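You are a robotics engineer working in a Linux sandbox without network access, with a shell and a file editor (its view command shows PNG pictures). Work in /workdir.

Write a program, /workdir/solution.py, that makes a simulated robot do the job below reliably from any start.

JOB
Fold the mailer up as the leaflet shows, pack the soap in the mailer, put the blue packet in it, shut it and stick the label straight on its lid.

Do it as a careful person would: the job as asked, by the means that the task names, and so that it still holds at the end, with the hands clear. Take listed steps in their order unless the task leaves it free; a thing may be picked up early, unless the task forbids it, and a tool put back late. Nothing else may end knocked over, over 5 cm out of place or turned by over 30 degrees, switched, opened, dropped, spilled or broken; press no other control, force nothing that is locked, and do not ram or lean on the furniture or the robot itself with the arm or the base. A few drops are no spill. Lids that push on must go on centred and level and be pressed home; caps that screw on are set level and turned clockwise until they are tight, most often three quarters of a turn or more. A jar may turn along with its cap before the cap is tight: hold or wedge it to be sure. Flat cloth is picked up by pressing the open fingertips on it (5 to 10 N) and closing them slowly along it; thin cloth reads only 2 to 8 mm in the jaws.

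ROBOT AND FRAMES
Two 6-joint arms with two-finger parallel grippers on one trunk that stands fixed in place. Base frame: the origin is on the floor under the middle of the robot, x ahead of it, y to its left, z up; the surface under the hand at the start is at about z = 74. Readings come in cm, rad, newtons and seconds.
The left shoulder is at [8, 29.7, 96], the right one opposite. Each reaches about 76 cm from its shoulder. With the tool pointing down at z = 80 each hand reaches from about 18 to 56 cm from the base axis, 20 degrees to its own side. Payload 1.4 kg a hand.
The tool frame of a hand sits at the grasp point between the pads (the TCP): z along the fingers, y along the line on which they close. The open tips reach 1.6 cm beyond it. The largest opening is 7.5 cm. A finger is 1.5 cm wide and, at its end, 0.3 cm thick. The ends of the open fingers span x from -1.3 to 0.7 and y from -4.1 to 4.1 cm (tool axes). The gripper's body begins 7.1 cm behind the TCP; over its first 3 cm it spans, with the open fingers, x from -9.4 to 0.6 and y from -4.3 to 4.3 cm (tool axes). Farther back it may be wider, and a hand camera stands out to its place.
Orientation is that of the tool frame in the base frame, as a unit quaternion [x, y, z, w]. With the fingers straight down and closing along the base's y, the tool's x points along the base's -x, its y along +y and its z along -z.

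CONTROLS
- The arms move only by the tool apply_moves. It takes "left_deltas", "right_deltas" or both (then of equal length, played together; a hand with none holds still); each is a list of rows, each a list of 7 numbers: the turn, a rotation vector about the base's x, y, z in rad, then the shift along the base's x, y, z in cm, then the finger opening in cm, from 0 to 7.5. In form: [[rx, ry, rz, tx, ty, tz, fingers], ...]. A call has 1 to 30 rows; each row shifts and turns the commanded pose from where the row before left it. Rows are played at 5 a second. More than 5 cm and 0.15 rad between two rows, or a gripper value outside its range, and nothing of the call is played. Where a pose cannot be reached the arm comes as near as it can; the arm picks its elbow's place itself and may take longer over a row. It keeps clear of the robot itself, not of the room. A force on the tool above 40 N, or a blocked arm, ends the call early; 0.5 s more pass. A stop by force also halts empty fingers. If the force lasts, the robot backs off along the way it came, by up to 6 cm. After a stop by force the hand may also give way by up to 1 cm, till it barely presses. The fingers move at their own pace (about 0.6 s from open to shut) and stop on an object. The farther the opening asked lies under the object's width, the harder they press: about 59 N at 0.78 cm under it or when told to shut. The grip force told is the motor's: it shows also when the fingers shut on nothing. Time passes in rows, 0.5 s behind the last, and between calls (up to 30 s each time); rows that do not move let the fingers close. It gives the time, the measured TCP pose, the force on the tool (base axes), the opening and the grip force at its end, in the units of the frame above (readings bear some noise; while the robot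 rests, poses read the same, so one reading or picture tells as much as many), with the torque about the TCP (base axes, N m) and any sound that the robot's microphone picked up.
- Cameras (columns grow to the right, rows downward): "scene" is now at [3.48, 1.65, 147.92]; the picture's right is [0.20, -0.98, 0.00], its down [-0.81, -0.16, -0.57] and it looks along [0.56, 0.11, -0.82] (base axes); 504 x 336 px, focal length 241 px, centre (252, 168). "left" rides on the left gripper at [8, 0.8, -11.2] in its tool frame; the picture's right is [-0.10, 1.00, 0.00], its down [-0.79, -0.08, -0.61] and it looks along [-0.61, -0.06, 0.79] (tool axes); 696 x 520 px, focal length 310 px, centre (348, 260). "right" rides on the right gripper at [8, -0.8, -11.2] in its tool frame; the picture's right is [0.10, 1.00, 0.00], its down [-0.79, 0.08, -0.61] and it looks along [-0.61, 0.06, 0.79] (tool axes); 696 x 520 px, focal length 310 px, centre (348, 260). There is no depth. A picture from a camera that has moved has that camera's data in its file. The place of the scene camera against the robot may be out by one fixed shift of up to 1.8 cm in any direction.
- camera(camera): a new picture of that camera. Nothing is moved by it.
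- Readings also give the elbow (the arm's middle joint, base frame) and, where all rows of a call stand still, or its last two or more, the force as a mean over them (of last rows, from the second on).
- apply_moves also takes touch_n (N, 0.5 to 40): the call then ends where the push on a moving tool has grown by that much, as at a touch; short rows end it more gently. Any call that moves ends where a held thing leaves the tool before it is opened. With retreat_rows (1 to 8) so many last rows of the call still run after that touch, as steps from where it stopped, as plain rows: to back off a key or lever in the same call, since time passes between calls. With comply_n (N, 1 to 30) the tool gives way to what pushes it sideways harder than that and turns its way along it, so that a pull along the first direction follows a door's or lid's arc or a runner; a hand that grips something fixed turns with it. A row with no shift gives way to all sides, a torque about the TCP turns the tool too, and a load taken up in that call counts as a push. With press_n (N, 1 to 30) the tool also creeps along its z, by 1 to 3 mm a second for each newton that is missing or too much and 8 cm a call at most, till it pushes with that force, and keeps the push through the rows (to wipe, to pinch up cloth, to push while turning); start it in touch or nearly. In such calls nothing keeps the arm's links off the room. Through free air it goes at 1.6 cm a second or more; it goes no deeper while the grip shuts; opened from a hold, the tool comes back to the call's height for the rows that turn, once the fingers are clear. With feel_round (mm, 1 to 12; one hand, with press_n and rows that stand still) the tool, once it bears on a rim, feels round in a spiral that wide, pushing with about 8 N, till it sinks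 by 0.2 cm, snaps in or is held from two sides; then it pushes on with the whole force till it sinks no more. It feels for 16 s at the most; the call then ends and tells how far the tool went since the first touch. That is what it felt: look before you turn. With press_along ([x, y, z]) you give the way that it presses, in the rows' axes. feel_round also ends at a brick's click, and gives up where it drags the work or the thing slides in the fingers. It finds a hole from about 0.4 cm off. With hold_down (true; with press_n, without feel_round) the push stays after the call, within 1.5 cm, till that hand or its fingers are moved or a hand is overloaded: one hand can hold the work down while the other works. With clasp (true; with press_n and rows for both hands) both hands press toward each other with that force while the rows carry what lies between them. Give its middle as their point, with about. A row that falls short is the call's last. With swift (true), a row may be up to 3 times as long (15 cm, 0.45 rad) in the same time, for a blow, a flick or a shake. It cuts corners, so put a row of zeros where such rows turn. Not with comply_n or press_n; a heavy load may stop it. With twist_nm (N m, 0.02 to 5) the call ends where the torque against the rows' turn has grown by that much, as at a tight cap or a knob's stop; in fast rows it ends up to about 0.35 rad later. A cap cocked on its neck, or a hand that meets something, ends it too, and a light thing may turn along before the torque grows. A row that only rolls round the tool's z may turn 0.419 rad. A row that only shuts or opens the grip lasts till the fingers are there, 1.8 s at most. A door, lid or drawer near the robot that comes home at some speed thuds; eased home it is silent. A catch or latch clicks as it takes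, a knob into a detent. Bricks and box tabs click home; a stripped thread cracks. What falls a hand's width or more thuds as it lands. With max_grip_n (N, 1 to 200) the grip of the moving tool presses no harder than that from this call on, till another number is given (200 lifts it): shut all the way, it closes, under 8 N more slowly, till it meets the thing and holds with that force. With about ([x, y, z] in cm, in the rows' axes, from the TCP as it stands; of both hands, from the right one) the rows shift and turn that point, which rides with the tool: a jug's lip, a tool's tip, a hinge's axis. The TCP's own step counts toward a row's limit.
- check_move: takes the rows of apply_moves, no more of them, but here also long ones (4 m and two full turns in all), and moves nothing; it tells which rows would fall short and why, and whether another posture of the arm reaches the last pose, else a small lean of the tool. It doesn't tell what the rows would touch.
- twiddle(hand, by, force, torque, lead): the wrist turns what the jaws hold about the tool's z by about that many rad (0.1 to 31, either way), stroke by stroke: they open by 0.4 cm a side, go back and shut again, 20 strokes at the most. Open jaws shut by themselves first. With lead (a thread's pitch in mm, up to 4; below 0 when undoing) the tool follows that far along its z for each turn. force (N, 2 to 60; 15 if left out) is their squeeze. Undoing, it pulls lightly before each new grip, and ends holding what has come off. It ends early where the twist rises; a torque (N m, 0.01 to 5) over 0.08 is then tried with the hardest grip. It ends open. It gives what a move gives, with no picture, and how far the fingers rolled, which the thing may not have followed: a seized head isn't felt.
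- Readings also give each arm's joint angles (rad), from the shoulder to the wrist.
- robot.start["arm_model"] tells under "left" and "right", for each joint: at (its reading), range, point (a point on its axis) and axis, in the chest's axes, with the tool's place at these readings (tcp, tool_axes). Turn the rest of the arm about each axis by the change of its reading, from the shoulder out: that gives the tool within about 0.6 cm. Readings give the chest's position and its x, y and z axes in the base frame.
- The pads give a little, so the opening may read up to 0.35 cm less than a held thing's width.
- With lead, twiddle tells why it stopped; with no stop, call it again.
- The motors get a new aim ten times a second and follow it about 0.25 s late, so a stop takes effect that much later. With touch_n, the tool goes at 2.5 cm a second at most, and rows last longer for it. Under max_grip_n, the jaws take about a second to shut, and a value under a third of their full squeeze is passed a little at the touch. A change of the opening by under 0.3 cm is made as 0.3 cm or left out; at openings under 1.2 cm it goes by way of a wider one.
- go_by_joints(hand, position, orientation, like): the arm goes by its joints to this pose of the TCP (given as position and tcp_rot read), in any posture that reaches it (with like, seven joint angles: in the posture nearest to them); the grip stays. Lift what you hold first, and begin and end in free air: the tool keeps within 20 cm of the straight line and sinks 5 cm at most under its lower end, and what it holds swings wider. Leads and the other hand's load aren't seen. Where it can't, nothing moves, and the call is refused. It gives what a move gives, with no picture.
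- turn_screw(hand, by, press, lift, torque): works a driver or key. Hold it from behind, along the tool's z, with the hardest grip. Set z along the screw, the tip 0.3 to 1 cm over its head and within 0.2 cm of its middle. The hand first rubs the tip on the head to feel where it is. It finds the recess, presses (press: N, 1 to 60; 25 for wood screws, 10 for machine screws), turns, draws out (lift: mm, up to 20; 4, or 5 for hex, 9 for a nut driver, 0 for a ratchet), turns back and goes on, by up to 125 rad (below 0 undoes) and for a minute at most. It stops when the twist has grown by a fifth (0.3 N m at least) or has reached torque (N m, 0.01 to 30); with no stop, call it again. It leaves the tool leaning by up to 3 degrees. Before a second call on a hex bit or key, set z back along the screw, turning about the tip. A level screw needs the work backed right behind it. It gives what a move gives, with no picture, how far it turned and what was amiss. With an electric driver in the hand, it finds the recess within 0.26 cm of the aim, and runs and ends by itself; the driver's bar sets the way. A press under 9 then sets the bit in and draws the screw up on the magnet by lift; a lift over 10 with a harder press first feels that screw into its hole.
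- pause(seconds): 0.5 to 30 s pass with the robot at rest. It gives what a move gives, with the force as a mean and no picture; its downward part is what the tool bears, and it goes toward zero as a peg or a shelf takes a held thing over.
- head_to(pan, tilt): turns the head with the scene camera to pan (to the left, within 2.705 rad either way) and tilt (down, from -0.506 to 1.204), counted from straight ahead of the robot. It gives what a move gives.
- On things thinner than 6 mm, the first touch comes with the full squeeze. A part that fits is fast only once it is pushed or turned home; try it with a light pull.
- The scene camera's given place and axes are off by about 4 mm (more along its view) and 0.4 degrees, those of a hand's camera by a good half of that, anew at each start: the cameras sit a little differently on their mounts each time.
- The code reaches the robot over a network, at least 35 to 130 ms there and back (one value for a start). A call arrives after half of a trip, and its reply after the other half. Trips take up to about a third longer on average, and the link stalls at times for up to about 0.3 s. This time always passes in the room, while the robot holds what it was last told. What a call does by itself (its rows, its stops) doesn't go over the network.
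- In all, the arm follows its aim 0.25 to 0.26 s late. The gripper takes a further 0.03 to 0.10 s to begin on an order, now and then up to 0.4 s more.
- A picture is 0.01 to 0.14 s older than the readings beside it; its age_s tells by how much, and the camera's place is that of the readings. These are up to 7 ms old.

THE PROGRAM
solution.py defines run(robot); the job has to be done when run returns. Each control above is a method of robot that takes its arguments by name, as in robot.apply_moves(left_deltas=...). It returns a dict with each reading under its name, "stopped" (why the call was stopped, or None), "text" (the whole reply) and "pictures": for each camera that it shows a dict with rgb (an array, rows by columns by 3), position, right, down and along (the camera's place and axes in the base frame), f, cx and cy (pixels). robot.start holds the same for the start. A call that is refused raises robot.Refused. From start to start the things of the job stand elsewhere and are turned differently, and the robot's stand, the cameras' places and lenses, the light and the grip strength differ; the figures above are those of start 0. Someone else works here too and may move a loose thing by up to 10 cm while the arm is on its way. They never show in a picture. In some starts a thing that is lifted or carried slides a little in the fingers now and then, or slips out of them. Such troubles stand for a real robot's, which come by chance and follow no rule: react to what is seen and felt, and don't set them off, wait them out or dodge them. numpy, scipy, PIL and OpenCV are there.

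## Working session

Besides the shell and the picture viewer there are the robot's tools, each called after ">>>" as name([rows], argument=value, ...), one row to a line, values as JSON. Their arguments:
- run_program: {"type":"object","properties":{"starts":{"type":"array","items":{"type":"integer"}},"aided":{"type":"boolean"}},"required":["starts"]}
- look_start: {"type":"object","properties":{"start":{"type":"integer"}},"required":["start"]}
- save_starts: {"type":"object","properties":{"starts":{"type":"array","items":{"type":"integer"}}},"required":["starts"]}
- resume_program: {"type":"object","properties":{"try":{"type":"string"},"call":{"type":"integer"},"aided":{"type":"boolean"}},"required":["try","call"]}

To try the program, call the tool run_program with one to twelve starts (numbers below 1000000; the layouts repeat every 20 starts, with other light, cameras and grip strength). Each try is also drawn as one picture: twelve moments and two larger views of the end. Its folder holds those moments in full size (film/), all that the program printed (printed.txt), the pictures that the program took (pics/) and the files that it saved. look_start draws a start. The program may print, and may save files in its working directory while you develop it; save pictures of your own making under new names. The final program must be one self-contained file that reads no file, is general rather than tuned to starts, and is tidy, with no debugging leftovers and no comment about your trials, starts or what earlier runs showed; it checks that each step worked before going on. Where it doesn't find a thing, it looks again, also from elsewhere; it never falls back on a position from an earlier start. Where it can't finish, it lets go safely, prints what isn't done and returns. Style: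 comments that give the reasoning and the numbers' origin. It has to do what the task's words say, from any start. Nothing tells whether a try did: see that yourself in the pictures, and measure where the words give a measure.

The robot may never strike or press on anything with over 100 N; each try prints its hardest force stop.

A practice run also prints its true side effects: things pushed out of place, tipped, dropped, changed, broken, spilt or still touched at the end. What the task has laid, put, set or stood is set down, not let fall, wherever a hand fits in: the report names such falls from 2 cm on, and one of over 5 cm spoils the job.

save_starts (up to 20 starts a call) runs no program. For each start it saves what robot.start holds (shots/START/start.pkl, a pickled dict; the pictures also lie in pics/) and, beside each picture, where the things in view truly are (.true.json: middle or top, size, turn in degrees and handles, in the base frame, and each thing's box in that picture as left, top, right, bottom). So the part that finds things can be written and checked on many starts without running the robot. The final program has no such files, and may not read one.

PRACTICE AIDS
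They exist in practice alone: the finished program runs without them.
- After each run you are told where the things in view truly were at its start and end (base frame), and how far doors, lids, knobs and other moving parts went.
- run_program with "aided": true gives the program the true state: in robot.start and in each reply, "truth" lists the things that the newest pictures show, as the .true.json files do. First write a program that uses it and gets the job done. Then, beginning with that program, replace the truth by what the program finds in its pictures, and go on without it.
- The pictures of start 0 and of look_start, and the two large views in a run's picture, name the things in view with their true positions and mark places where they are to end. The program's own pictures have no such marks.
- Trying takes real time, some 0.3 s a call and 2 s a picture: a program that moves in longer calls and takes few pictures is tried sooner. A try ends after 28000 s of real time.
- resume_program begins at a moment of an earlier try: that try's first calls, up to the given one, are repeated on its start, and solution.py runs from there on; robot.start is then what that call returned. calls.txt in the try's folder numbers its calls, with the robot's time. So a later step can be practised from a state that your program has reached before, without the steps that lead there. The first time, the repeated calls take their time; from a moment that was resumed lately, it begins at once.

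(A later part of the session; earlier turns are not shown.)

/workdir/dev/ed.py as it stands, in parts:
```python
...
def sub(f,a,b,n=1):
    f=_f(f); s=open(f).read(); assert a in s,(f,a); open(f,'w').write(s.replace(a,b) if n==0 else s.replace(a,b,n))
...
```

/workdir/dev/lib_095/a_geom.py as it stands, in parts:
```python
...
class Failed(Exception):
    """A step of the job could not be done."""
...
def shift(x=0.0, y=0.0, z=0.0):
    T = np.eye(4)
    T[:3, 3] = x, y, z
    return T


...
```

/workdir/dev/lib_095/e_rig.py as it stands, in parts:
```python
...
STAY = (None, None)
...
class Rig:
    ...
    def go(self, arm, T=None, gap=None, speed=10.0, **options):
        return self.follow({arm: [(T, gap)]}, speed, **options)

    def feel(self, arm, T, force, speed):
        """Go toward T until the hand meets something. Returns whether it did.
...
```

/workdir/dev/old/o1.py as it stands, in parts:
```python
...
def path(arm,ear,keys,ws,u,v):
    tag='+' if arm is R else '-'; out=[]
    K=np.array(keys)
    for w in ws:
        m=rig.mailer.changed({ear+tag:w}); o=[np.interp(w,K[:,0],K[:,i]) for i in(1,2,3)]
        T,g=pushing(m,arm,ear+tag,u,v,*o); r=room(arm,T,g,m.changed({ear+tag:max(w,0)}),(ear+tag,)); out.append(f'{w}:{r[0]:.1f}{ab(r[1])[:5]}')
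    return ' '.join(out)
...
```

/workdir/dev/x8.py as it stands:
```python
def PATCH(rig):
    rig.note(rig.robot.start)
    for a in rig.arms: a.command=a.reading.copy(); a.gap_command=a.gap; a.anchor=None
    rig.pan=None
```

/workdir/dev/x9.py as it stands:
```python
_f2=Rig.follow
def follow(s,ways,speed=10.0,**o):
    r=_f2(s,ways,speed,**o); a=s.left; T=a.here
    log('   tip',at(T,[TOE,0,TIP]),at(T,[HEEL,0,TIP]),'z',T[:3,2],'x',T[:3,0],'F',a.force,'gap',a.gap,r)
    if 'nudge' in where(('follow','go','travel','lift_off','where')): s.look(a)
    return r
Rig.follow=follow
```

```bash
cd /workdir; cat dev/lib/e_rig.py
```

```text
# --------------------------------------------------------------------------- moving

def hand(x, y, z, yaw=0, lean=0, pitch=0, gap=0, tip=0.0, finger=0, up=0.0):
    """A (pose, gap) for the right hand that has a point of its fingers at x, y, z.

    Unturned, it points down, closes along x and has its camera toward -y. lean tilts the wrist
    along the closing line and pitch toward the camera. The point lies tip along the fingertips'
    edge and up over it: midway between the pads, or on that of finger +1 or -1.
    """
    T = shift(x, y, z) @ rz(yaw) @ ry(lean) @ rx(pitch) @ rz(90) @ DOWN
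    return T @ shift(-tip, finger * gap / 2, up - TIP), gap


def moved(T, grip):
    return T @ grip[0], grip[1]


def drawn_back(grip, distance):
    return grip[0] @ shift(z=-distance), grip[1]


def mirrored(arm, T):
    """Poses are written for the right hand; the left takes their mirror image."""
    return T if arm.side < 0 else np.diag([-1, 1, 1, 1]) @ T @ np.diag([1, -1, 1, 1])


def placed(frame, arm, way):
    return [(None if T is None else frame @ mirrored(arm, T), gap) for T, gap in way]


STAY = (None, None)
DETOURS = ((0, 0, 6), (0, 7, 3), (-5, 0, 5), (0, 0, 14), (0, 12, 10), (-7, 8, 8), (0, 0, 21), (0, 20, 6),
           (-4, 14, 18), (-12, 0, 14), (0, 12, 0), (6, 8, 0))       # ahead, outward and up
LEVEL_DETOURS = tuple(product((-15, -12.5, -10, -5, 0), (0, 8, 16, 24, 32)))
MORE_DETOURS = tuple(product((-15, -10, -5, 0), (-8, 0, 8, 16), (2, 9, 16)))
PANS = (0.1, 0.5, -0.35)    # the head's usual turn, and those for another look


class Rig:
    """The robot, moved and read in true (calibrated) coordinates."""

    def __init__(self, robot):
        self.robot = robot
        self.left, self.right = Arm("left", robot.start), Arm("right", robot.start)
        self.arms = self.left, self.right
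        self.reply = robot.start
        self.scene_fix = np.eye(4)
        self.pan = None
        self.mailer = None          # the latest estimate of its state
        self.clicks = 0             # how many have been heard
        self.blocks = {}            # other things to keep clear of
        self.table = None           # the outline of the table top
        self.packed = {}            # the goods that are in the mailer, in its frame
        self.label_grip = None      # how the right hand holds the label, while it does
        self.sites = {}             # where the mailer is to lie for each stage

    def note(self, reply):
        self.reply = reply
        self.clicks += reply["text"].count("click")
        for arm in self.arms:
            arm.take_reading(reply)
        return reply

    def steps(self, ways, speed):
        """For each arm, the (reading, gap) that it is to have after each row.

        The arms pass their (pose, gap) waypoints in step; None keeps what went before. speed is
        in cm a second; a hand turns 3 degrees in the time that it goes 1 cm.
        """
        steps = {arm: [] for arm in ways}
        last = {arm: (arm.command, arm.gap_command) for arm in ways}
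        for k in range(max(map(len, ways.values()))):
            legs, count = {}, 1
            for arm, way in ways.items():
                T, gap = way[k] if k < len(way) else (None, None)
                A, B = last[arm][0], last[arm][0] if T is None else arm.to_reading(T)
                last[arm] = B, last[arm][1] if gap is None else float(gap)
                legs[arm] = A, B
                d, w = map(np.linalg.norm, step_between(A, B))
                count = max(count, int(np.ceil(max(d / min(speed / 5, 4.0),
                                                   w / min(np.radians(3 * speed / 5), 0.13)))))
            for arm, (A, B) in legs.items():
                steps[arm] += [(blend(A, B, (i + 1) / count), last[arm][1]) for i in range(count)]
        return steps

    def follow(self, ways, speed=10.0, **options):
        """Play the waypoints. Returns why the robot stopped early, or None."""
        steps = self.steps(ways, speed)
        while any(steps.values()):
            for arm, ahead in steps.items():
                starts = [arm.command] + [T for T, _ in ahead]
                options[arm.name + "_deltas"] = [
                    [*np.concatenate(step_between(A, B)[::-1]).tolist(), gap]
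                    for A, (B, gap) in zip(starts, ahead[:30])]
            stopped = self.note(self.robot.apply_moves(**options))["stopped"]
            row = re.search(r"row (\d+)", stopped or "")
            played = max(int(row[1]), 1) if row else 30
            for arm in self.arms:
                if stopped and arm not in steps:        # a stop makes both hands aim at where they are
                    steps[arm] = [(arm.command, arm.gap_command)] * len(steps[self.other(arm)])
            for arm, ahead in steps.items():
                arm.command, arm.gap_command = ahead[:played][-1]
                steps[arm] = ahead[played:]
                if stopped:
                    if steps[arm]:
                        steps[arm].insert(0, (blend(arm.reading, arm.command, 0.6), arm.gap_command))
                    arm.command = arm.reading.copy()
            # Card that slides off a pushing finger is reported as a held thing that got away.
            if stopped and "left the tool" not in stopped:
                return stopped
        return None

    def go(self, arm, T=None, gap=None, speed=10.0, **options):
        return self.follow({arm: [(T, gap)]}, speed, **options)

    def feel(self, arm, T, force, speed):
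        """Go toward T until the hand meets something. Returns whether it did.

        The joints' friction can pass for a touch, so only a second stop at the same place counts.
        """
        last = None
        for _ in range(8):
            if not self.go(arm, T, speed=speed, touch_n=force):
                return False
            if last is not None and np.linalg.norm(arm.reading[:3, 3] - last) < 0.15:
                break
            last = arm.reading[:3, 3]
        return True

    def push(self, arm, way, speed=8.0):
        """Follow the waypoints against a load, aiming ahead by what the soft wrist gives sideways."""
        for T, gap in way:
            for _ in range(4):
                give = at(inv(arm.here) @ arm.aim, FINGERTIP)[:2]
                if self.go(arm, T @ shift(*np.clip(give, -4, 4)), gap, speed):      # 4 cm are about 18 N
                    raise Failed(f"the {arm.name} hand was stopped")
                short = np.linalg.norm(at(arm.here, FINGERTIP) - at(T, FINGERTIP))
                if short < 0.6:
                    break
            if short > 1.5:
                return False
        return True

    def settle(self, arm, T, within=0.08):
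        """In free air: take out what friction and sag leave between the aim and the tool."""
        for _ in range(3):
            if np.linalg.norm(at(arm.here, FINGERTIP) - at(T, FINGERTIP)) < within:
                break
            arm.command = blend(arm.command, arm.reading, 0.7)
            self.go(arm, T)

    def swing(self, arm, T, gap=None, start=None):
        """Waypoints to T along which the joints turn evenly, and so stay within their ranges."""
        a = arm.joints(arm.command) if start is None else arm.motor_joints(start)
        b = arm.motor_joints(T)
        count = int(np.abs((b - a) * [1.2, 1.2, 1, 1, 1, 0.8]).max() / 0.1) + 1
        return [(arm.to_true(arm.frames(a + (b - a) * (k + 1) / count)[-1]), gap)
                for k in range(count)]

    def other(self, arm):
        return self.right if arm is self.left else self.left

    def gaps(self, arm, balls, mailer=None, others=None):
        """name -> each ball's distance from that part of the room.

        mailer and others (the other arm's balls) stand in for how these are now.
        """
        other, mailer = self.other(arm), mailer or self.mailer
        if others is None:
            others = arm_balls(other, other.here, other.gap)
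        gaps = {name: block.gaps(balls) for name, block in self.blocks.items()}
        gaps["table"] = balls[:, 2] - balls[:, 3] - TABLE
        # The robot holds a hand back when it comes within about 2 cm of the robot's own parts.
        gaps["trunk"] = TRUNK.gaps(balls) - 2.0
        gaps["arm"] = ball_gaps(balls, others) - 2.0
        if mailer is not None:
            gaps.update(panel_gaps(mailer, balls))
        return gaps

    def choose(self, arm, options, mailers=(), beside=()):
        """The way, out of (cost, way) options, that best keeps its distance and stays in reach.

        mailers are the mailer's states along the way (or, for one pose, while the hand stays
        there), and beside is the other arm's way. The fingertips are meant to touch.
        """
        other = self.other(arm)
        others = np.vstack([arm_balls(other, T, gap) for T, gap in beside or [(self.rest_pose(other), 0)]])
        mailers = list(mailers) or [self.mailer]
        best, chosen = -np.inf, None
        for cost, way in sorted(options, key=lambda option: option[0]):
            room = min([2.0] + [10 * arm.slack(T) - 0.8 for T, _ in way])
            for k in range(max(len(way), len(mailers))):
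                if room - cost <= best:
                    break
                balls = arm_balls(arm, *way[min(k, len(way) - 1)])
                for name, gap in self.gaps(arm, balls, mailers[min(k, len(mailers) - 1)], others).items():
                    allowance = TOUCHING if name in PANELS or name == "table" else -0.8 * (name in self.blocks)
                    room = min(room, (gap + allowance).min())
            if room - cost > best and room > -0.6:
                best, chosen = room - cost, way
        if chosen is None:
            raise Failed(f"no room for the {arm.name} hand")
        return chosen

    def over_table(self, points):
        """How far the outermost of the points is within the table's edge."""
        return min(cv2.pointPolygonTest(self.table, (float(x), float(y)), True) for x, y, _ in points)

    def clearance(self, arm, balls):
        return min(gap.min() for gap in self.gaps(arm, balls).values())

    def route(self, arm, goal, gap, detours=DETOURS):
        """Waypoints of a short way to goal that keeps clear of everything known."""
        start, gaps = arm.aim, {arm.gap} if len(arm.load) else {gap, arm.gap_command}

        def balls(T):
            return np.vstack([arm_balls(arm, T, g) for g in gaps] + [as_balls(at(T, arm.load))])

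        for name, room in self.gaps(arm, arm_balls(arm, goal, gap)).items():
            if room.min() < -0.7:
                raise Failed(f"the {name} is in the {arm.name} hand's way")
        ends = [(T[:3, 3], self.clearance(arm, balls(T))) for T in (start, goal)]

        def shortfall(T):
            """By how much the hand is too near to something: 2 cm are wanted, but less near the ends."""
            wanted = min([2.0] + [room - 0.2 + 0.15 * np.linalg.norm(T[:3, 3] - p) for p, room in ends])
            return wanted - self.clearance(arm, balls(T))

        def leg(A, B):
            """The waypoints, and the worst shortfall along them."""
            way = self.swing(arm, B, gap, A)
            last, worst = A, 0.0
            for T, _ in way:
                last, worst = T, max(worst, shortfall(blend(last, T, 0.5)), shortfall(T))
                if worst > 1:
                    break
            return way, worst

        # The shortest path by poses round the ends and the middle; a leg is checked once it is on it.
        poses = [shift(x, y * arm.side, z) @ blend(start, goal, t) for t in (0, 0.5, 1) for x, y, z in detours]
        poses += [shift(x, y * arm.side) @ goal for x, y in LEVEL_DETOURS if len(arm.load)]
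        poses = [start, goal] + [T for T in poses + [self.rest_pose(arm)]
                                 if arm.slack(T) > 0.02 and shortfall(T) < 1]
        places = np.array([T[:3, 3] for T in poses])
        lengths, legs = cdist(places, places) + 2, {}
        if len(arm.load):       # what is carried is kept low and well over the table, in case it slips
            lengths += [8 * max(p[2] - places[:2, 2].max(), 5 - self.over_table([p]), 0) for p in places]
        while True:
            total, before = dijkstra(lengths, indices=0, return_predecessors=True)
            if np.isinf(total[1]):
                if detours is DETOURS:
                    return self.route(arm, goal, gap, DETOURS + MORE_DETOURS)
                raise Failed(f"no free way for the {arm.name} hand")
            path = [(before[1], 1)]
            while path[0][0]:
                path.insert(0, (before[path[0][0]], path[0][0]))
            if all(pair in legs for pair in path):
                return [waypoint for pair in path for waypoint in legs[pair]]
            for a, b in set(path) - set(legs):
                legs[a, b], worst = leg(poses[a], poses[b])
                lengths[a, b] += 50 * worst if worst <= 1 else np.inf

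    def travel(self, arm, T, gap=None, speed=22.0):
        """Go through free air to T."""
        if arm.slack(T) < 0:
            raise Failed(f"a place is out of the {arm.name} hand's reach")
        gap = arm.gap_command if gap is None else gap
        try:
            way = self.route(arm, T, gap)
        except Failed:
            other = self.other(arm)
            if other.anchor is not None:
                raise
            self.follow({other: self.route(other, self.rest_pose(other), other.gap_command)}, speed)
            way = self.route(arm, T, gap)
        if self.follow({arm: way}, speed):
            raise Failed(f"the {arm.name} hand was stopped on its way")
        if np.linalg.norm(arm.command[:3, 3] - arm.reading[:3, 3]) > 0.4:
            # Pressing, and rows that fall short, shift the robot's own count of the command.
            arm.command = arm.reading.copy()
            self.go(arm, T)

    def work_frame(self, arm):
        return self.mailer.frame if arm.anchor is None else arm.anchor

    def engage(self, arm):
        """From now on the hand is at work on the mailer as it now lies."""
        arm.anchor = self.mailer.frame

    def approach(self, arm, grip):
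        """Travel to a pose given in the mailer's frame."""
        self.travel(arm, *placed(self.mailer.frame, arm, [grip])[0])

    def move(self, arm, way, speed=6.0, **options):
        """Play waypoints given in the mailer's frame."""
        if self.follow({arm: placed(self.work_frame(arm), arm, way)}, speed, **options):
            raise Failed(f"the {arm.name} hand was stopped")

    def pinch(self, arm, force, what):
        """Shut the fingers on card."""
        self.move(arm, [(None, 0)] * 5, max_grip_n=force)
        if arm.gap < CARD / 2:
            raise Failed(f"the {what} was missed")

    def carry(self, arm, grip, site):
        """Take the mailer to a site by the hand that grips it."""
        other, mailer = self.other(arm), self.mailer.moved(site @ inv(arm.anchor) @ self.mailer.frame)
        gaps = self.gaps(other, arm_balls(other, other.here, other.gap), mailer,
                         arm_balls(arm, *placed(site, arm, [grip])[0]))
        if min(gap.min() for gap in gaps.values()) < 1:
            self.rest(other)
        self.mailer, arm.anchor = mailer, site
        self.move(arm, [grip], 8)
        if arm.gap < CARD / 2:
            raise Failed("the mailer slipped out of the fingers")

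    def fingertip(self, arm, tip=0.0, finger=0):
        """Where a fingertip is, in the terms of hand()."""
        return at(mirrored(arm, inv(self.work_frame(arm)) @ arm.here), [tip, -finger * arm.gap / 2, TIP])

    def press(self, arm, force):
        """Press straight down, and go on pressing while the other hand works. The arm gives 1 cm under 20 to 60 N."""
        for _ in range(12):
            if arm.force[2] > force - 2:
                break
            if self.follow({arm: [(shift(z=(arm.force[2] - force - 3) / 70) @ arm.aim, None), STAY]}, 1):
                raise Failed(f"the {arm.name} hand was stopped as it pressed")
        self.engage(arm)

    def lift_off(self, arm, height=3.0):
        self.go(arm, shift(z=height) @ arm.aim)
        arm.command, arm.anchor = arm.reading.copy(), None

    def rest(self, arm):
        if not alike(arm.here, self.rest_pose(arm), 4, 15):
            self.travel(arm, self.rest_pose(arm))

    def wait(self, seconds=0.5):
        self.note(self.robot.pause(seconds=seconds))

    def view(self, picture, camera):
        view = View(picture, camera, self.mailer.frame[:3, 3] if self.mailer else (40, 0, TABLE))
        if self.table is not None:
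            view.keep_to(self.table)
        return view

    def look(self, arm):
        picture = self.robot.camera(camera=arm.name)["pictures"][arm.name]
        reading = camera_pose(picture) @ inv(arm.mount)
        view = self.view(picture, arm.camera_at(reading))
        view.reading = reading
        return view

    def overview(self, pan=PANS[0]):
        if pan != self.pan:
            self.note(self.robot.head_to(pan=pan, tilt=1.05))
            self.pan = pan
        picture = self.robot.camera(camera="scene")["pictures"]["scene"]
        return self.view(picture, camera_pose(picture) @ self.scene_fix)

    def expect(self, angles):
        self.mailer = self.mailer.changed(angles)

    def views(self):
        """Pictures of the mailer, from the head and from each hand that has it before its camera."""
        views = [self.overview()]
        for arm in self.arms:
            x, y, z = at(inv(arm.camera_at(arm.reading)), self.mailer.frame[:3, 3])
            # A hand that presses hard bends its camera off the place that is read.
            if np.hypot(x, y) < 1.1 * z < 50 and np.linalg.norm(arm.force) < 15:
                views.append(self.look(arm))
        return views

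    def see(self, loose=(), guesses=({},)):
        """Look where the mailer is now, and how the creases named in loose stand.

        guesses are the ways in which it may differ from what is expected; the best fit counts.
        """
        spreads = {"x": 1.0, "y": 1.0, "yaw": 4.0, **dict.fromkeys(loose, 6.0)}
        views = self.views()
        fits = [fit_mailer(views, self.mailer.changed(guess), spreads) for guess in guesses]
        if min(misfit(views[0], fit) for fit in fits) > 0.06:       # it may have been moved
            fits += [fit_mailer(views, search_mailer(views[0], self.mailer.changed(guess)), spreads)
                     for guess in guesses]
        # The first guess is the likeliest; another has to fit better by 3 square cm.
        best = fits[np.argmax([agreement(views, fit) + 3 * (k % len(guesses) == 0) for k, fit in enumerate(fits)])]
        if misfit(views[0], best) > 0.25:
            raise Failed("the mailer does not look as it should")
        self.mailer = best
        return best

    def rest_pose(self, arm):
        """High and to the side: clear of the table's things and of the scene camera's view."""
        return shift(22, 52 * arm.side, 96) @ rz(50 * arm.side) @ DOWN


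# --------------------------------------------------------------------------- calibration

def looking(arm, R, eye):
    """The tool's pose, turned as R, that has its camera at eye."""
    return shift(*eye - at(R, arm.mount[:3, 3])) @ R


def calibration_poses(arm, target, count):
    """Tool poses whose camera looks at the target, with wrist postures as unlike as can be."""
    rng = np.random.default_rng(0)
    options = []
    for _ in range(1500):
        R = rz(rng.uniform(-180, 180)) @ rx(rng.uniform(-35, 35)) @ ry(rng.uniform(-35, 25)) @ DOWN
        sight = R[:3, :3] @ unit([-0.4, 0, 0.92])       # the middle of what the fingers leave free
        T = looking(arm, R, target - rng.uniform(22, 32) * sight)
        hand = at(T, [[0, 0, 0], [10, 0, -12], [-9, 0, -8], [-4, 0, -20]])
        # Over the label feeder, and short of the leaflet that stands behind the blank.
        if T[2, 3] > TABLE + 11 and hand[:, 0].max() < 54 and hand[:, 0].min() > 20 \
                and sight[2] < -0.65 and arm.slack(T) > 0.2:
            options.append(T)
    if len(options) < count:
        raise Failed("the mailer lies out of the hands' reach")
    postures = np.array([arm.joints(T) * [1.5, 1, 1, 1.5, 1.5, 0.7] for T in options])
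    chosen = [int(np.argmax([T[2, 3] - 10 * T[2, 2] for T in options]))]
    while len(chosen) < count:
        chosen.append(int(np.linalg.norm(postures[:, None] - postures[chosen], axis=2).min(1).argmax()))
    return [options[k] for k in sorted(chosen, key=lambda k: postures[k, 5])]


def fit_errors(arms, shots, mailer):
    """Fit the arms' errors and the blank's place to camera poses measured against the blank.

    Each shot is (arm, tool reading, camera pose in the blank's frame, weights). Returns the
    blank and how badly each shot fits.
    """
    def unpack(v):
        errors = {arm: v[3 + 15 * k:18 + 15 * k] * Arm.SPREAD for k, arm in enumerate(arms)}
        return errors, Mailer(mailer["x"] + 3 * v[0], mailer["y"] + 3 * v[1], mailer["yaw"] + 3 * v[2])

    def misses(v):
        errors, blank = unpack(v)
        rows = []
        for arm, reading, camera, weights in shots:
            d, w = step_between(np.eye(4), inv(blank.frame @ camera) @ arm.camera_at(reading, errors[arm]))
            rows.append(weights @ np.r_[d, np.degrees(w)])
        return np.array(rows)

    v = np.concatenate([np.zeros(3)] + [arm.error / Arm.SPREAD for arm in arms])
    v = least_squares(lambda v: np.r_[misses(v).ravel(), v], v, max_nfev=5).x
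    errors, blank = unpack(v)
    for arm in arms:
        arm.error = errors[arm]
    return blank, np.sqrt((misses(v) ** 2).mean(1))


def sight_blank(rig):
    """A view from the head, and the flat blank as that view has it."""
    for pan in PANS:
        scene = rig.overview(pan)
        scene.keep_to(table_outline(scene))
        blank = find_blank(scene)
        if blank is not None:
            return scene, fit_mailer([scene], blank, dict(x=1, y=1, yaw=3))
    raise Failed("no flat mailer is in sight")


def calibrate(rig):
    """Find the flat blank and use it as a target to learn where hands and cameras truly are."""
    rig.scene_fix = np.eye(4)
    for arm in rig.arms:
        arm.error = np.zeros(15)
    rig.follow({arm: rig.swing(arm, rig.rest_pose(arm), 0) for arm in rig.arms}, 22)
    scene, first = sight_blank(rig)
    blank, shots = first, []
    for arm in rig.arms:
        for T in calibration_poses(arm, at(blank.frame, [0, 4, 0]), 7):
            rig.follow({arm: rig.swing(arm, T) + [STAY] * 2}, 22)
            view = rig.look(arm)
            weights = locate_camera(view, blank, (40, 25, 12, 5, 3))
            if weights is not None:
                shots.append((arm, view.reading, inv(blank.frame) @ view.camera, weights))
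                if sum(shot[0] is arm for shot in shots) == 1:
                    blank, _ = fit_errors(rig.arms, shots, blank)
        rig.follow({arm: rig.swing(arm, rig.rest_pose(arm))}, 22)
    if not alike(sight_blank(rig)[1].frame, first.frame, 0.3, 1):
        raise Failed("the blank was moved during the calibration")
    blank, misses = fit_errors(rig.arms, shots, blank)
    while misses.max() > 3:         # three times what the arm's own scatter explains
        del shots[misses.argmax()]
        blank, misses = fit_errors(rig.arms, shots, blank)
    if any(sum(shot[0] is arm for shot in shots) < 4 for arm in rig.arms):
        raise Failed("the hands' cameras did not see the blank well")
    told = scene.camera
    locate_camera(scene, blank, (8, 4, 3))
    rig.scene_fix = inv(told) @ scene.camera
    return blank
```

```bash
cd /workdir; cat dev/lib/g_pack.py
```

```text
# --------------------------------------------------------------------------- packing

# For each of the goods: its place in the mailer, which leaves 1 cm to spare beside the lid's
# wings, and the direction and the width across which it is gripped.
GOODS = {"soap": (shift(-2.55, 0.2, CARD), 90, 5.2), "packet": (shift(4.6, 0.2, CARD) @ rz(90), 0, 6.0)}
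HANDY = (38, 34)    # where the left hand can grip a thing however it is turned
GENTLE = 7.5        # newtons: holds a light carton without denting it


def look_for(rig, name):
    """Find the soap, the packet or the feeder from the head, turning it if need be."""
    for pan in PANS:
        view = rig.overview(pan)
        place = find_feeder(view) if name == "feeder" else find_goods(view, name, feeder=rig.blocks["feeder"])
        if place is not None:
            rig.blocks[name] = Block(place, SIZES[name])
            return
    raise Failed(f"the {name} is not in sight")


def grip_on(name, place):
    """The direction and the width across which one of the goods is gripped, and the fingers' gap before."""
    if place[2, 3] > TABLE:     # between the mailer's walls there is room only across its narrow side
        return 90, SIZES[name][1], SIZES[name][1] + 1.2
    return *GOODS[name][1:], 7.5


def carrying_ways(name, place, goals):
    """(cost, way) options: the hand before and at the thing's place, and over and at a goal."""
    across, width, gap = grip_on(name, place)
    ways = []
    for yaw, pitch, lean in product((across, across + 180), (-30, -15, 0, 8, 15, 22, 30, 38, 45), (-3, 0, 3)):
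        # The lowest corner of the open fingers stays 0.35 cm over the table.
        z = 0.35 + np.abs(np.sin(np.radians([pitch, lean]))) @ [0.8, 3.75]
        G = hand(0, 0, z, yaw, lean, pitch)[0]
        ways += [(0.02 * abs(pitch - 10) + 0.08 * abs(lean),
                  [(place @ G @ shift(z=-6), gap), (place @ G, gap),
                   (shift(z=7.5) @ goal @ G, width + 0.6), (goal @ G, width + 0.6)]) for goal in goals]
    return ways


def nudge(rig, name, place):
    """Slide a thing that cannot be gripped where it lies, under a fingertip. Returns its new pose."""
    arm, top = rig.left, at(place, SIZES[name][2] * UP)

    def merit(step):
        balls = as_balls(top + np.outer([0.6, 1], step))
        room = min(gap.min() for other, gap in rig.gaps(arm, balls).items() if other != "table")
        return 3 * min(room, 5) - np.linalg.norm((top + step)[:2] - HANDY)

    if place[2, 3] > TABLE:     # it has fallen into the mailer, too near a wall
        x, y, _ = at(inv(rig.mailer.frame), top)
        step = rig.mailer.frame[:3, :3] @ (np.clip(x, -2.5, 4.5) - x, -y, 0)
    else:
        step = max((at(rz(yaw), [10, 0, 0]) for yaw in range(0, 360, 15)), key=merit)
    way = rig.choose(arm, [(0.03 * pitch, [moved(shift(*offset), hand(*top, yaw, 0, pitch, 0, TOE))
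                                           for offset in (3 * UP, 0.3 * UP, step + 0.3 * UP)])
                           for yaw in range(-180, 180, 15) for pitch in range(10, 70, 5)])
    rig.travel(arm, *way[0])
    rig.go(arm, *way[1], speed=6)
    rig.follow({arm: [STAY] * 5 + way[2:]}, 4, press_n=3, press_along=[0, 0, -1])
    rig.lift_off(arm)
    return shift(*0.9 * step) @ place


def sight(rig, name, place):
    """Where the left hand's camera sees one of the goods, which last lay at place."""
    seen = find_goods(rig.look(rig.left), name, Grid(place[:2, 3], (16, 16), 0.25), place[2, 3] - TABLE)
    if seen is None:
        raise Failed(f"the {name} is no longer there")
    return seen @ rz(180) if abs(yaw_of(inv(place) @ seen)) > 90 else seen


def pick_up(rig, name, goals):
    """Take one of the goods with a grip that suits one of the goals. Returns the hand's pose there."""
    arm, place = rig.left, rig.blocks.pop(name).frame
    _, width, gap = grip_on(name, place)
    for _ in range(7):
        try:
            (before, _), (grip, _), _, (goal, _) = rig.choose(arm, [        # rather not turn the hand round
                (cost + 0.15 * np.linalg.norm(step_between(arm.here, way[0][0])[1]), way)
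                for cost, way in carrying_ways(name, place, goals)])
        except Failed:
            place = nudge(rig, name, place)
            continue
        rig.travel(arm, before, gap)
        seen = sight(rig, name, place)
        if alike(place, seen, 0.25, 3):
            rig.settle(arm, blend(before, grip, 0.5))
            seen = sight(rig, name, place)      # it may have been moved meanwhile
            if alike(place, seen, 0.6, 5):
                break
            rig.go(arm, before)
        place = seen
    else:
        raise Failed(f"the {name} cannot be got at")
    if rig.feel(arm, grip, 6, 2.5):
        raise Failed(f"a finger came down on the {name}")
    rig.follow({arm: [(None, 0)] * 10}, max_grip_n=GENTLE)
    if abs(arm.gap - width) > 0.7:
        raise Failed(f"the {name} was missed")
    corners = at(inv(grip), Block(place, SIZES[name]).corners())
    arm.load = np.vstack([corners, (corners + np.roll(corners, 1, 0)) / 2])
    rig.go(arm, blend(before, grip, 0.4))
    return goal


def check_held(arm, name):
    if arm.gap < SIZES[name][1] - 0.6:
        arm.load = NO_LOAD
        raise Failed(f"the {name} slipped out of the fingers")


def set_down(rig, name, goal, height):
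    """Lower what the left hand carries from this height, and let go if it gets down. Returns whether it did."""
    arm = rig.left
    rig.settle(arm, shift(z=height) @ goal, 0.15)
    check_held(arm, name)
    rig.feel(arm, shift(z=-0.5) @ goal, 4, 2.5)
    check_held(arm, name)
    down = arm.here[2, 3] < goal[2, 3] + 1.2        # it may have slid that far in the fingers
    if down:
        rig.follow({arm: [(None, arm.gap + 0.65)] * 2})
        arm.load = NO_LOAD
    rig.go(arm, shift(z=height) @ goal)
    return down


def in_mailer(rig, view, name):
    """The pose of one of the goods on the mailer's floor, or on what is packed there; else None."""
    frame = rig.mailer.frame
    grid = Grid(frame[:2, 3], (12, 12), 0.25)
    seen = find_goods(view, name, grid, CARD)
    if seen is None or np.any(np.abs(at(inv(frame), seen[:3, 3])[:2]) > (7.5, 4.5)):
        return None
    for block in rig.packed.values():
        if block.gaps(as_balls([at(inv(frame), seen[:3, 3])])) < 1:
            return find_goods(view, name, grid, CARD + block.size[2])
    return seen


def free_place(rig, name):
    """Its usual place in the mailer, or else midway between what is packed and the lid's right wing."""
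    place = GOODS[name][0].copy()
    for block in rig.packed.values():
        place[0, 3] = np.clip((block.corners()[:, 0].max() + WING_X - CARD) / 2, place[0, 3], place[0, 3] + 0.9)
    return place


ELBOW_ROOM = 6      # what the open hand needs beside the thing that it picks up


def room_round(rig, name, mailer):
    """How far one of the goods is from the mailer, as seen from above."""
    return rig.blocks[name].gaps(as_balls(mailer.balls()[:, :3] * [1, 1, 0] + TABLE * UP)).min()


def note_packed(rig, name):
    seen = in_mailer(rig, rig.look(rig.left), name)
    if seen is None:
        rig.rest(rig.left)
        rig.see(["lid"])
        seen = in_mailer(rig, rig.overview(), name)
    if seen is None:
        raise Failed(f"the {name} is not to be seen in the mailer")
    rig.packed[name] = Block(inv(rig.mailer.frame) @ seen, SIZES[name])


def lay_in(rig, name):
    left, frame = rig.left, rig.mailer.frame
    goal = inv(frame) @ pick_up(rig, name, [frame @ free_place(rig, name) @ rz(yaw) for yaw in (0, 180)])
    over = shift(0, -1.5, 8) @ goal         # a little toward the front, so as not to brush the lid
    rig.travel(left, frame @ over, speed=15)
    for x, y in ((0, 0), (0.5, -0.5), (0.5, 0.5)):
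        frame = rig.see(["lid"]).frame
        rig.travel(left, frame @ over, speed=15)
        down = set_down(rig, name, frame @ shift(x, y) @ goal, 5.8)
        rig.go(left, frame @ over)
        if down:
            break
    else:
        raise Failed(f"the {name} does not go in")
    note_packed(rig, name)


def pack(rig, name):
    rig.rest(rig.left)
    rig.see(["lid"])
    fallen = in_mailer(rig, rig.overview(), name)
    if fallen is None:
        look_for(rig, name)
        if room_round(rig, name, rig.mailer) < ELBOW_ROOM:
            fetch(rig, choose_site(rig, *stages(rig)["pack"], goods=[name]))
            rig.rest(rig.right)
        lay_in(rig, name)
        return
    # It has slipped out of the fingers into the mailer: take it up again and lay it in its place.
    rig.blocks[name] = Block(fallen, SIZES[name])
    try:
        lay_in(rig, name)
    except Failed as why:
        let_go(rig)
        note_packed(rig, name)
        print(f"The {name} stays in the mailer as it fell: {why}.")


# --------------------------------------------------------------------------- shutting

def fold_flaps(rig):
    """The right wing and the tuck flap, while the left hand steadies the lid."""
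    rig.rest(rig.left)
    fetch(rig, rig.sites["flaps"])
    take_lid(rig, LEVEL)
    for flap in ("wing+", "tuck"):
        fold_flap(rig, rig.right, flap, [])
    leave_lid(rig, LEVEL)


def fold_last_wing(rig):
    hold_front(rig, rig.right, 90, rig.sites["wing"])
    fold_flap(rig, rig.left, "wing+", ["lid"])
    rig.rest(rig.left)
    rig.carry(rig.right, front_grip(90), rig.sites["shut"])
    leave_front(rig, rig.right, 90)


def wedge(lid, lean, gap, pitch=48, below=2.6):
    """The fingers over the fold of the tuck flap, the rear one this far down the back of the lid."""
    P = folded(dict(back=90, lid=lid))["lid"]
    return hand(*at(P, [1.5, TUCK_Y - below, 0]), 90, lean, pitch, gap, TOE, 1)


def wedge_entry(lid):
    """The open fingers above that fold, and then astride it."""
    above, astride = (wedge(lid - 4, lean - np.clip(lid, 0, 50), 3.6, below=2.3) for lean in (10, 20))
    return moved(shift(*at(rx(0.5 * lid), [0, 0.5, 4.5])), above), astride


WATCHING = hand(14, -1, 23, 90, 0, 40)


def is_shut(rig):
    """A lid that has not caught springs back to 55 degrees, which shows only from the side."""
    rig.approach(rig.left, WATCHING)
    return rig.see(guesses=[dict(lid=angle) for angle in (90, 60, 45, 25, 0)])["lid"] == 90


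def shut_lid(rig):
    """Hold the tuck flap bent well in, so that it passes inside the front wall, and lower the lid."""
    right = rig.right
    for _ in range(2):
        if is_shut(rig):
            return
        lid = rig.see(["lid"])["lid"]
        rig.approach(right, wedge_entry(lid)[0])
    rig.engage(right)
    rig.move(right, wedge_entry(lid)[1:], 5)
    # A gap of 2.3 cm bends the flap to 140 degrees. Bent more, it would no longer spring out
    # against the front wall, and that is what keeps the lid shut.
    rig.move(right, [wedge(lid, 2 + 18 * k - min(lid, 50), 2.3 + 1.3 * k) for k in (0.75, 0.5, 0.25, 0)],
             5, max_grip_n=40)
    rig.move(right, [wedge(angle, max(2 - angle, -47), 2.3) for angle in range(10, 81, 10) if angle > lid], 5)
    # The hand rolls off the flap about its rear fingertip, and presses the lid home with 20 N.
    rig.move(right, [wedge(82, -38, 2.9), wedge(82, -28, 3.4, 40), wedge(82, -12, 5, 30), wedge(83, 2, 5, 15),
                     wedge(88, 2, 5, 15)], 5)
    for angle in range(92, 108, 3):
        if right.force[2] < 18:
            rig.move(right, [wedge(angle, 2, 5, 15), STAY], 1)
    rig.wait(5)
    rig.move(right, [moved(shift(z=8), wedge(90, 2, 5, 15))], 5)
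    right.anchor = None
    rig.expect(dict(lid=90))
    rig.rest(right)
    if not is_shut(rig):
        raise Failed("the lid did not stay shut")


# --------------------------------------------------------------------------- the label

LID_TOP = 5.6
ON_LID = shift(1.7, 0.15, LID_TOP)      # the label's middle, as the leaflet's view from above has it
HELD = 1.4                              # how much of its length is between the pads
LAY_SLOPE = 38                          # of the hand as it lays the label; flatter, the wrist meets the trunk


class LabelGrip:
    """The right hand's grip on the label's near end, in the label's frame.

    finger is the one that goes underneath, and skew turns the hand in the label's plane.
    """

    def __init__(self, finger, skew):
        self.finger, self.skew = finger, skew

    def pose(self, y, z, slope, gap):
        """The lower fingertip at y, z from the near end, with the hand pointing down by slope."""
        return moved(shift(0, y - LABEL[1] / 2, z) @ rx(-slope) @ rz(self.skew),
                     hand(0, 0, 0, -90 * self.finger, 90 * self.finger, 0, gap, 0, self.finger))

    def raised(self, angle, slope=LAY_SLOPE, gap=0, radius=LABEL[1] - HELD):
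        """The grip with the label raised by angle about its far end."""
        return self.pose(LABEL[1] - radius * np.cos(np.radians(angle)), radius * np.sin(np.radians(angle)), slope, gap)

    def peeling(self, slope):
        """The ways by which the lower finger hooks the free end, the fingers shut, and the label peels off."""
        # With the lower fingertip 1.1 cm under the label, the upper one stays 0.7 cm over the feeder.
        ahead, gap = 1.1 / np.tan(np.radians(slope)), max(1.8 / np.cos(np.radians(slope)), 4)
        hook = (ahead - 2.5, 0), (ahead - 1, -1.1), (ahead + 0.1, -1.1), (HELD, 0)
        return ([self.pose(y, z, slope, gap) for y, z in hook],
                [self.pose(HELD, 0.2, slope, max(less, 0)) for less in np.arange(gap - 1, -4, -1)],
                [self.raised(angle, slope, 0, radius)
                 for angle, radius in ((14, 6.1), (29, 6.1), (43, 6.2), (52, 6.6), (54, 10))])

    def laying(self):
        """The hand over the lid, with the label's far end down, with all of it down, and drawn away."""
        return [moved(shift(z=2.5), self.raised(LAY_SLOPE)), self.raised(LAY_SLOPE), self.raised(8, gap=2),
                self.raised(5, gap=2, radius=9), self.raised(24, gap=2, radius=12)]


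def lower_finger(rig):
    """The finger that the wrist's range lets pass under the label, as the feeder is turned."""
    x, y, _ = at(inv(rig.blocks["feeder"].frame), rig.right.foot)
    return 1 if np.degrees(np.arctan2(-x, -y)) > 28 else -1


def peel_label(rig):
    """Take the label off the feeder by the end that juts out. Returns the grip."""
    right, height = rig.right, SIZES["feeder"][2]
    look_for(rig, "feeder")
    lid = rig.mailer.frame @ ON_LID
    label = rig.blocks["feeder"].frame @ inv(FEEDER_FROM_LABEL)
    for _ in range(4):
        options = {}
        for skew, slope in product(range(-15, 46, 10), range(45, 76, 5)):
            grip = LabelGrip(lower_finger(rig), lower_finger(rig) * skew)
            hook, _, peel = grip.peeling(slope)
            options[grip, slope] = (0.03 * abs(slope - 60) + 0.02 * abs(skew - 15),
                                    placed(label @ shift(z=height), right, [hook[0], peel[-1]])
                                    + placed(lid, right, grip.laying()))
        way = rig.choose(right, options.values())
        grip, slope = next(key for key in options if options[key][1] is way)
        rig.travel(right, shift(z=2) @ way[0][0], 4)
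        before, label = label, find_label(rig.look(right), label, height)
        if label is None:
            raise Failed("the label is not on the feeder")
        rig.blocks["feeder"].frame = label @ FEEDER_FROM_LABEL
        if alike(before, label, 0.3, 2):
            break
    right.anchor = label @ shift(z=height)
    hook, pinch, peel = grip.peeling(slope)
    rig.move(right, hook, 3)
    rig.move(right, pinch, 5, max_grip_n=30)
    rig.move(right, peel, 3)
    right.load = at(inv(grip.raised(0, 0)[0]), rectangle(LABEL))
    return grip


def label_slip(rig, grip):
    """How the label lies in the right hand, against how it should, as the left hand's camera sees it."""
    left, right = rig.arms
    plane, level = right.here @ inv(grip.raised(0, 0)[0]), shift(z=TABLE)
    options = []
    for yaw, lean, pitch in product(range(-180, 180, 20), (-20, 0, 20), (0, 15, 30)):
        R = pose(hand(0, 0, 0, yaw, lean, pitch)[0][:3, :3], (0, 0, 0))
        sight = at(R, [-0.26, 0, 0.97])         # well clear of the fingers
        options.append((5 * sight @ plane[:3, 2] + 5, [(looking(left, R, plane[:3, 3] - 22 * sight), 0)]))
    rig.travel(left, *rig.choose(left, options, beside=[(right.here, 0)])[0])
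    view = rig.look(left)
    view.camera = level @ inv(plane) @ view.camera
    seen = find_label(view, level, -0.2)        # it droops a little
    if seen is None and find_feeder(rig.overview()) is not None:
        rig.label_grip, right.load = None, NO_LOAD
        raise Failed("the label stayed on the feeder")
    # The grip itself is surer than a look from the other arm, so only a clear slip is believed.
    return np.eye(4) if seen is None or alike(seen, level, 0.9, 7) else inv(level) @ seen


def lay_label(rig):
    """Lay the label down from its far end. It clings to the right hand unless the left one pins it."""
    left, right = rig.arms
    if rig.label_grip is None:
        if label_on_lid(rig) is not None:
            return
        rig.label_grip = peel_label(rig)
    grip = rig.label_grip
    way = grip.laying()
    rig.travel(right, *placed(rig.mailer.frame @ ON_LID, right, way)[0], speed=12)
    slip = label_slip(rig, grip)
    label = rig.see().frame @ ON_LID
    right.anchor = label @ inv(slip)
    rig.travel(right, *placed(right.anchor, right, way)[0], speed=12)
    *pins, (waiting, _) = rig.choose(left, [
        (0.03 * np.hypot(lean, pitch - 12), [moved(P, hand(0, y, 0, yaw, lean, pitch, 0, TOE))
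                                             for P, y in ((label, 2.8), (label, 1), (shift(0, 5, 5) @ label, 2.8))])
        for yaw, lean, pitch in product(range(-180, 180, 20), range(-30, 31, 15), (12, 25, 38, 50))],
        beside=placed(label, right, way[1:]))
    rig.travel(left, waiting, 0)
    rig.label_grip, right.load = None, NO_LOAD
    rig.move(right, way[:2] + [grip.raised(angle) for angle in (29, 22, 15, 8)], 2.5)
    for T, _ in pins:
        rig.follow({left: [(shift(z=0.8) @ left.here, 0), (shift(z=0.8) @ T, 0)]})
        rig.feel(left, shift(z=-1.2) @ T, 8, 2)
    rig.press(left, 11)
    rig.move(right, [(None, 1), (None, 2), STAY])
    rig.move(right, way[3:], 3)
    right.anchor = None
    rig.lift_off(left, 1.5)
    rig.go(left, waiting)


def label_on_lid(rig):
    """The label's pose on the shut lid, or None."""
    for arm in rig.arms:
        rig.rest(arm)
    wanted = rig.see().frame @ ON_LID
    seen = find_label(rig.overview(), wanted, LID_TOP)
    return seen @ shift(z=LID_TOP) if seen is not None and alike(seen, wanted, 5, 45) else None


def press_label(rig):
    """Dab the label down along its middle and at its corners; rubbing would drag the mailer."""
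    left = rig.left
    rig.rest(rig.right)
    shut_lid(rig)
    label = label_on_lid(rig)
    if label is None:
        raise Failed("the label is not on the lid")
    label = label @ shift(z=-CARD)
    points = [(1.4, 3.1), (-1.4, 3.1), (0, 1.9), (0, 0.6), (0, -0.6), (0, -1.9), (1.4, -3.1), (-1.4, -3.1)]
    way = rig.choose(left, [(cost, [(label @ shift(*point) @ inv(label) @ T, 0) for point in [(0, 0, 4)] + points])
                            for cost, T in pressing(label, [(0, 0)])])
    rig.travel(left, *way[0])
    for T, _ in way[1:]:
        rig.follow({left: [(shift(z=1) @ left.here, 0), (shift(z=0.8) @ T, 0)]})
        rig.feel(left, shift(z=-1.2) @ T, 8, 2)
    rig.lift_off(left, 4)
    if not is_shut(rig):
        raise Failed("the lid has come open")


def check_label(rig):
    label = label_on_lid(rig)
    if label is None or not alike(label, rig.mailer.frame @ ON_LID, 1.5, 6):
        raise Failed("the label does not lie straight on the lid")
    off = inv(rig.mailer.frame @ ON_LID) @ label
    print(f"The label lies {np.hypot(*off[:2, 3]):.1f} cm from its place, turned by {abs(yaw_of(off)):.1f} degrees.")
```

```bash
cd /workdir; cat dev/lib/h_main.py; cat dev/ed.py
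```

```text
# --------------------------------------------------------------------------- laying out the work

def stages(rig):
    """For each stage: where the mailer lies best for the arms on a bare table, how it is folded
    then, and the widest poses of the left and the right hand."""
    walls = dict(front=84, back=82)
    ears = dict.fromkeys(("front", "back", "front ear-", "back ear-", "front ear+", "back ear+"), 90)
    side = {**ears, "side+": 90, "rim+": 90, "inner+": 90}
    tray = {**side, "side-": 90, "rim-": 90, "inner-": 90}
    pushes = {flap: flap_way(flap, walls if "ear" in flap else tray)[::3] for flap in PUSHES}
    ear_pushes = pushes["front ear+"] + pushes["back ear+"]

    def rolling(pivot):
        return [*side_entry(SPRUNG[0], pivot), under_side((60, 0, 0)), under_side(HALF_ROLLED), side_grip(4, 9)]

    return {
        "lift": ((33.5, 5, -60), {}, [scoop(0.7, 0), scoop(*SCOOPING[1]), under_tuck(6), RAISING[-1]],
                 [under_front(25, -2, 4, 1.2, -10), under_front(25, 2.7, 3.8, 0.2, -20)]),
        "walls": ((33.5, 5, -99), dict(front=86), [BESIDE_LID[0], BESIDE_LID[-1], behind_lid(90), behind_lid(148)],
                  [moved(shift(y=-2), front_grip(96, 5)), front_grip(146, 0, 4.2, 4.5, 35),
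                   hand(17.5, 0, CARD, 90, 0, 12, 2.5)]),
        "ears-": ((39, 4, -90), walls, ear_pushes, [front_grip(84, 4)]),
        "ears+": ((39, 4, -90), walls, [front_grip(84, 4)], ear_pushes),
        "side+": ((39, 4, -90), ears, [front_grip(78, 4), lid_grip(STEEP, 4, 7, 70)], rolling(-20)),
        "side-": ((39, 4, -90), side, rolling(-9.5), [side_grip(0)]),
        "pack": ((42, 4, -52), tray, [hand(-4.6, 0, z, 90, 0, 22, 6) for z in (1, 9)],
                 [side_grip(0), side_grip(4, 9), front_grip(90, 5), front_grip(84, 5, 7.5)]),
        "flaps": ((39, 4, -90), tray, [lid_grip(LEVEL), lid_grip(LEVEL, 4, 8)],
                  [front_grip(90)] + pushes["wing+"] + pushes["tuck"]),
        "wing": ((39, 4, -90), tray, pushes["wing+"], [front_grip(90)]),
        "shut": ((39, 4, -90), tray, [WATCHING],
                 [front_grip(90), *wedge_entry(-5), wedge(50, -47, 2.3), wedge(80, -47, 2.3), wedge(90, 2, 5, 15)]
                 + [moved(ON_LID, grip) for grip in LabelGrip(lower_finger(rig), 20 * lower_finger(rig)).laying()]),
    }


def choose_site(rig, best_place, angles, *grips, goods=()):
    """The place nearest to the best one at which mailer and hands keep clear of what stands about.

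    Round the given goods, it leaves room for a hand.
    """
    edge = at(shift(z=-TABLE), Mailer(0, 0, 0).changed(angles).balls()[:, :3])
    fixed = [block for name, block in rig.blocks.items() if name not in GOODS]

    def rooms(site):
        yield rig.over_table(at(site, rectangle((2 * SIDE_X, 2 * WALL_Y)))) + 1
        balls = as_balls(at(site, edge))
        yield min(block.gaps(balls).min() for block in fixed) - 1
        yield from (room_round(rig, name, rig.mailer.moved(site)) - ELBOW_ROOM for name in goods)
        for arm, way in zip(rig.arms, grips):
            for T, gap in placed(site, arm, way):
                yield 25 * arm.slack(T) - 1.5
                balls = arm_balls(arm, T, gap)
                yield min(TRUNK.gaps(balls).min() - 1.5, *(block.gaps(balls).min() - 0.5 for block in fixed))

    offsets = np.array(list(product(range(-8, 9, 1), range(-12, 21, 2), range(-24, 25, 4))))
    costs = np.linalg.norm(offsets * [0.1, 0.05, 0.04], axis=1)
    best, chosen = -np.inf, None
    for k in np.argsort(costs):
        site, room = on_table(*(offsets[k] + best_place)), 1.5
        for each in rooms(site) if room - costs[k] > best else ():
            room = min(room, each)
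            if room - costs[k] <= best:
                break
        if room - costs[k] > best:
            best, chosen = room - costs[k], site
    return chosen


def survey(rig):
    """Calibrate, find everything on the table, and decide where each stage is to be done."""
    rig.mailer, rig.blocks = None, {}
    rig.mailer = calibrate(rig)
    view = rig.overview()
    rig.table = table_outline(view)
    for name in ("feeder", *GOODS):
        look_for(rig, name)
    for k, block in enumerate(find_clutter(view, rig.mailer, list(rig.blocks.values()))):
        rig.blocks[f"thing {k + 1}"] = block
    rig.sites = {name: choose_site(rig, *stage) for name, stage in stages(rig).items()}


def work_area(rig):
    """Balls on all that the mailer and the hands will sweep close over the table."""
    balls = [rig.mailer.moved(blank_frame(row)).balls() for row in blank_way(rig, rig.sites["lift"])[1::2]]
    for name, (_, angles, *grips) in stages(rig).items():
        balls.append(rig.mailer.moved(rig.sites[name]).changed(angles).balls())
        balls += [arm_balls(arm, *grip) for arm, way in zip(rig.arms, grips)
                  for grip in placed(rig.sites[name], arm, way)]
    balls = np.vstack(balls)
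    return balls[balls[:, 2] - balls[:, 3] < TABLE + 5]


def make_room(rig):
    """Put the goods aside if they lie where the mailer is to be folded."""
    left = rig.left
    rig.see()
    area = work_area(rig)
    for name in GOODS:
        look_for(rig, name)
        if rig.blocks[name].gaps(area).min() > 2:
            continue
        spots = np.array([(x, y, TABLE, 0) for x in range(24, 53) for y in range(20, 64)
                          if 22 < np.hypot(x - left.foot[0], y - left.foot[1]) < 46])
        room = np.min([ball_gaps(spots, area), [rig.over_table([spot[:3]]) + 2 for spot in spots]]
                      + [block.gaps(spots) for other, block in rig.blocks.items() if other != name], axis=0)
        x, y = spots[np.argmax(np.minimum(room, 9) - 0.02 * np.hypot(*(spots[:, :2] - HANDY).T)), :2]
        goal = pick_up(rig, name, [on_table(x, y, yaw) for yaw in range(0, 360, 45)])
        rig.travel(left, shift(z=3.5) @ goal, speed=15)
        if not set_down(rig, name, goal, 3.5):
            raise Failed(f"something is in the way of the {name}")
        rig.rest(left)
        look_for(rig, name)


# --------------------------------------------------------------------------- the job

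STEPS = (
    ("finding the things", survey),
    ("making room", make_room),
    ("folding the front wall", fold_front),
    ("folding the back wall", fold_back),
    ("folding the left ears", lambda rig: fold_ears(rig, rig.left)),
    ("folding the right ears", lambda rig: fold_ears(rig, rig.right)),
    ("locking the right side", first_side),
    ("locking the left side", second_side),
    ("packing the soap", lambda rig: pack(rig, "soap")),
    ("packing the blue packet", lambda rig: pack(rig, "packet")),
    ("folding the right wing and the tuck flap", fold_flaps),
    ("folding the left wing", fold_last_wing),
    ("shutting the lid", shut_lid),
    ("laying the label on the lid", lay_label),
    ("pressing the label down", press_label),
    ("checking that the label is straight", check_label),
)


def let_go(rig):
    """Set down what is carried, free both hands and take them out of the way.

    A label that has not touched anything yet is kept for the next attempt.
    """
    keeping = None if rig.label_grip is None else rig.right
    for arm in rig.arms:
        arm.command = arm.reading.copy()
        if arm is not keeping:
            if len(arm.load):
                rig.feel(arm, shift(z=TABLE + TIP - arm.here[2, 3]) @ arm.here, 4, 2.5)
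            if arm.gap > arm.gap_command + CARD / 2 or arm.anchor is not None and arm.gap < CARD:
                rig.follow({arm: [(None, min(arm.gap + 1.5, 7.5))] * 2})
            arm.load = NO_LOAD
    for arm in rig.arms:
        if arm.anchor is not None or rig.clearance(arm, arm_balls(arm, arm.here, arm.gap)) < 1:
            back = [shift(z=0.3 * d) @ arm.here @ shift(z=-d) for d in range(1, 8)]
            rig.follow({arm: [(T, None) for T in back if arm.slack(T) > 0] + [STAY]}, 5)
        arm.command, arm.anchor = arm.reading.copy(), None
    for arm in rig.arms:
        try:
            rig.rest(arm)
        except Failed as why:
            print(f"The {arm.name} hand stays where it is: {why}.")


def attempt(rig, name, step):
    for _ in range(4):
        try:
            step(rig)
            return True
        except (Failed, rig.robot.Refused, ValueError, cv2.error) as why:    # the last two: nothing to fit to
            print(f"Trouble in {name}: {why}.")
        try:
            let_go(rig)
        except rig.robot.Refused as why:
            print(f"The hands could not be freed: {why}.")
    return False


def run(robot):
    rig = Rig(robot)
    for k, (name, step) in enumerate(STEPS):
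        if not attempt(rig, name, step):
            print("Not done: " + ", ".join(name for name, _ in STEPS[k:]) + ".")
            return
    print("The mailer is folded, packed, shut and labelled.")
L='/workdir/dev/lib/'
import glob
def _f(f): return glob.glob(L+f+'*.py')[0] if '/' not in f else f
def sub(f,a,b,n=1):
    f=_f(f); s=open(f).read(); assert a in s,(f,a); open(f,'w').write(s.replace(a,b) if n==0 else s.replace(a,b,n))
def between(f,a,b,new):
    """replace from marker a up to (not including) marker b (None: end)"""
    f=_f(f); s=open(f).read(); i=s.index(a); j=len(s) if b is None else s.index(b,i+1); open(f,'w').write(s[:i]+new+s[j:])
```

```bash
cd /workdir; cat > /tmp/e.py <<'EOF'
import sys; sys.path.insert(0,'/workdir/dev')
from ed import *
sub('g_','''    rig.go(arm, *way[1], speed=6)
    rig.follow({arm: [STAY] * 5 + way[2:]}, 4, press_n=3, press_along=[0, 0, -1])
''','''    rig.go(arm, *way[1], speed=6)
    if not rig.feel(arm, shift(z=-1.5) @ way[1][0], 3, 1.5):
        raise Failed(f"the {name} is no longer there")
    rig.follow({arm: [STAY] * 3 + [(shift(*step) @ arm.aim, 0)]}, 4, press_n=3, press_along=[0, 0, -1])
''')
EOF
python3 /tmp/e.py; dev/rs 96:215:8 "$(cat dev/x8.py dev/x9.py)" "TRIES=1" "UNTIL=8"; grep -n "def aim\|def here" -A4 dev/lib/a_geom.py
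```

```text
096_start215 322
215:    def here(self):
216-        return self.to_true(self.reading)
217-
218-    @property
219:    def aim(self):
220-        return self.to_true(self.command)
221-
222-
223-def camera_pose(picture):
```

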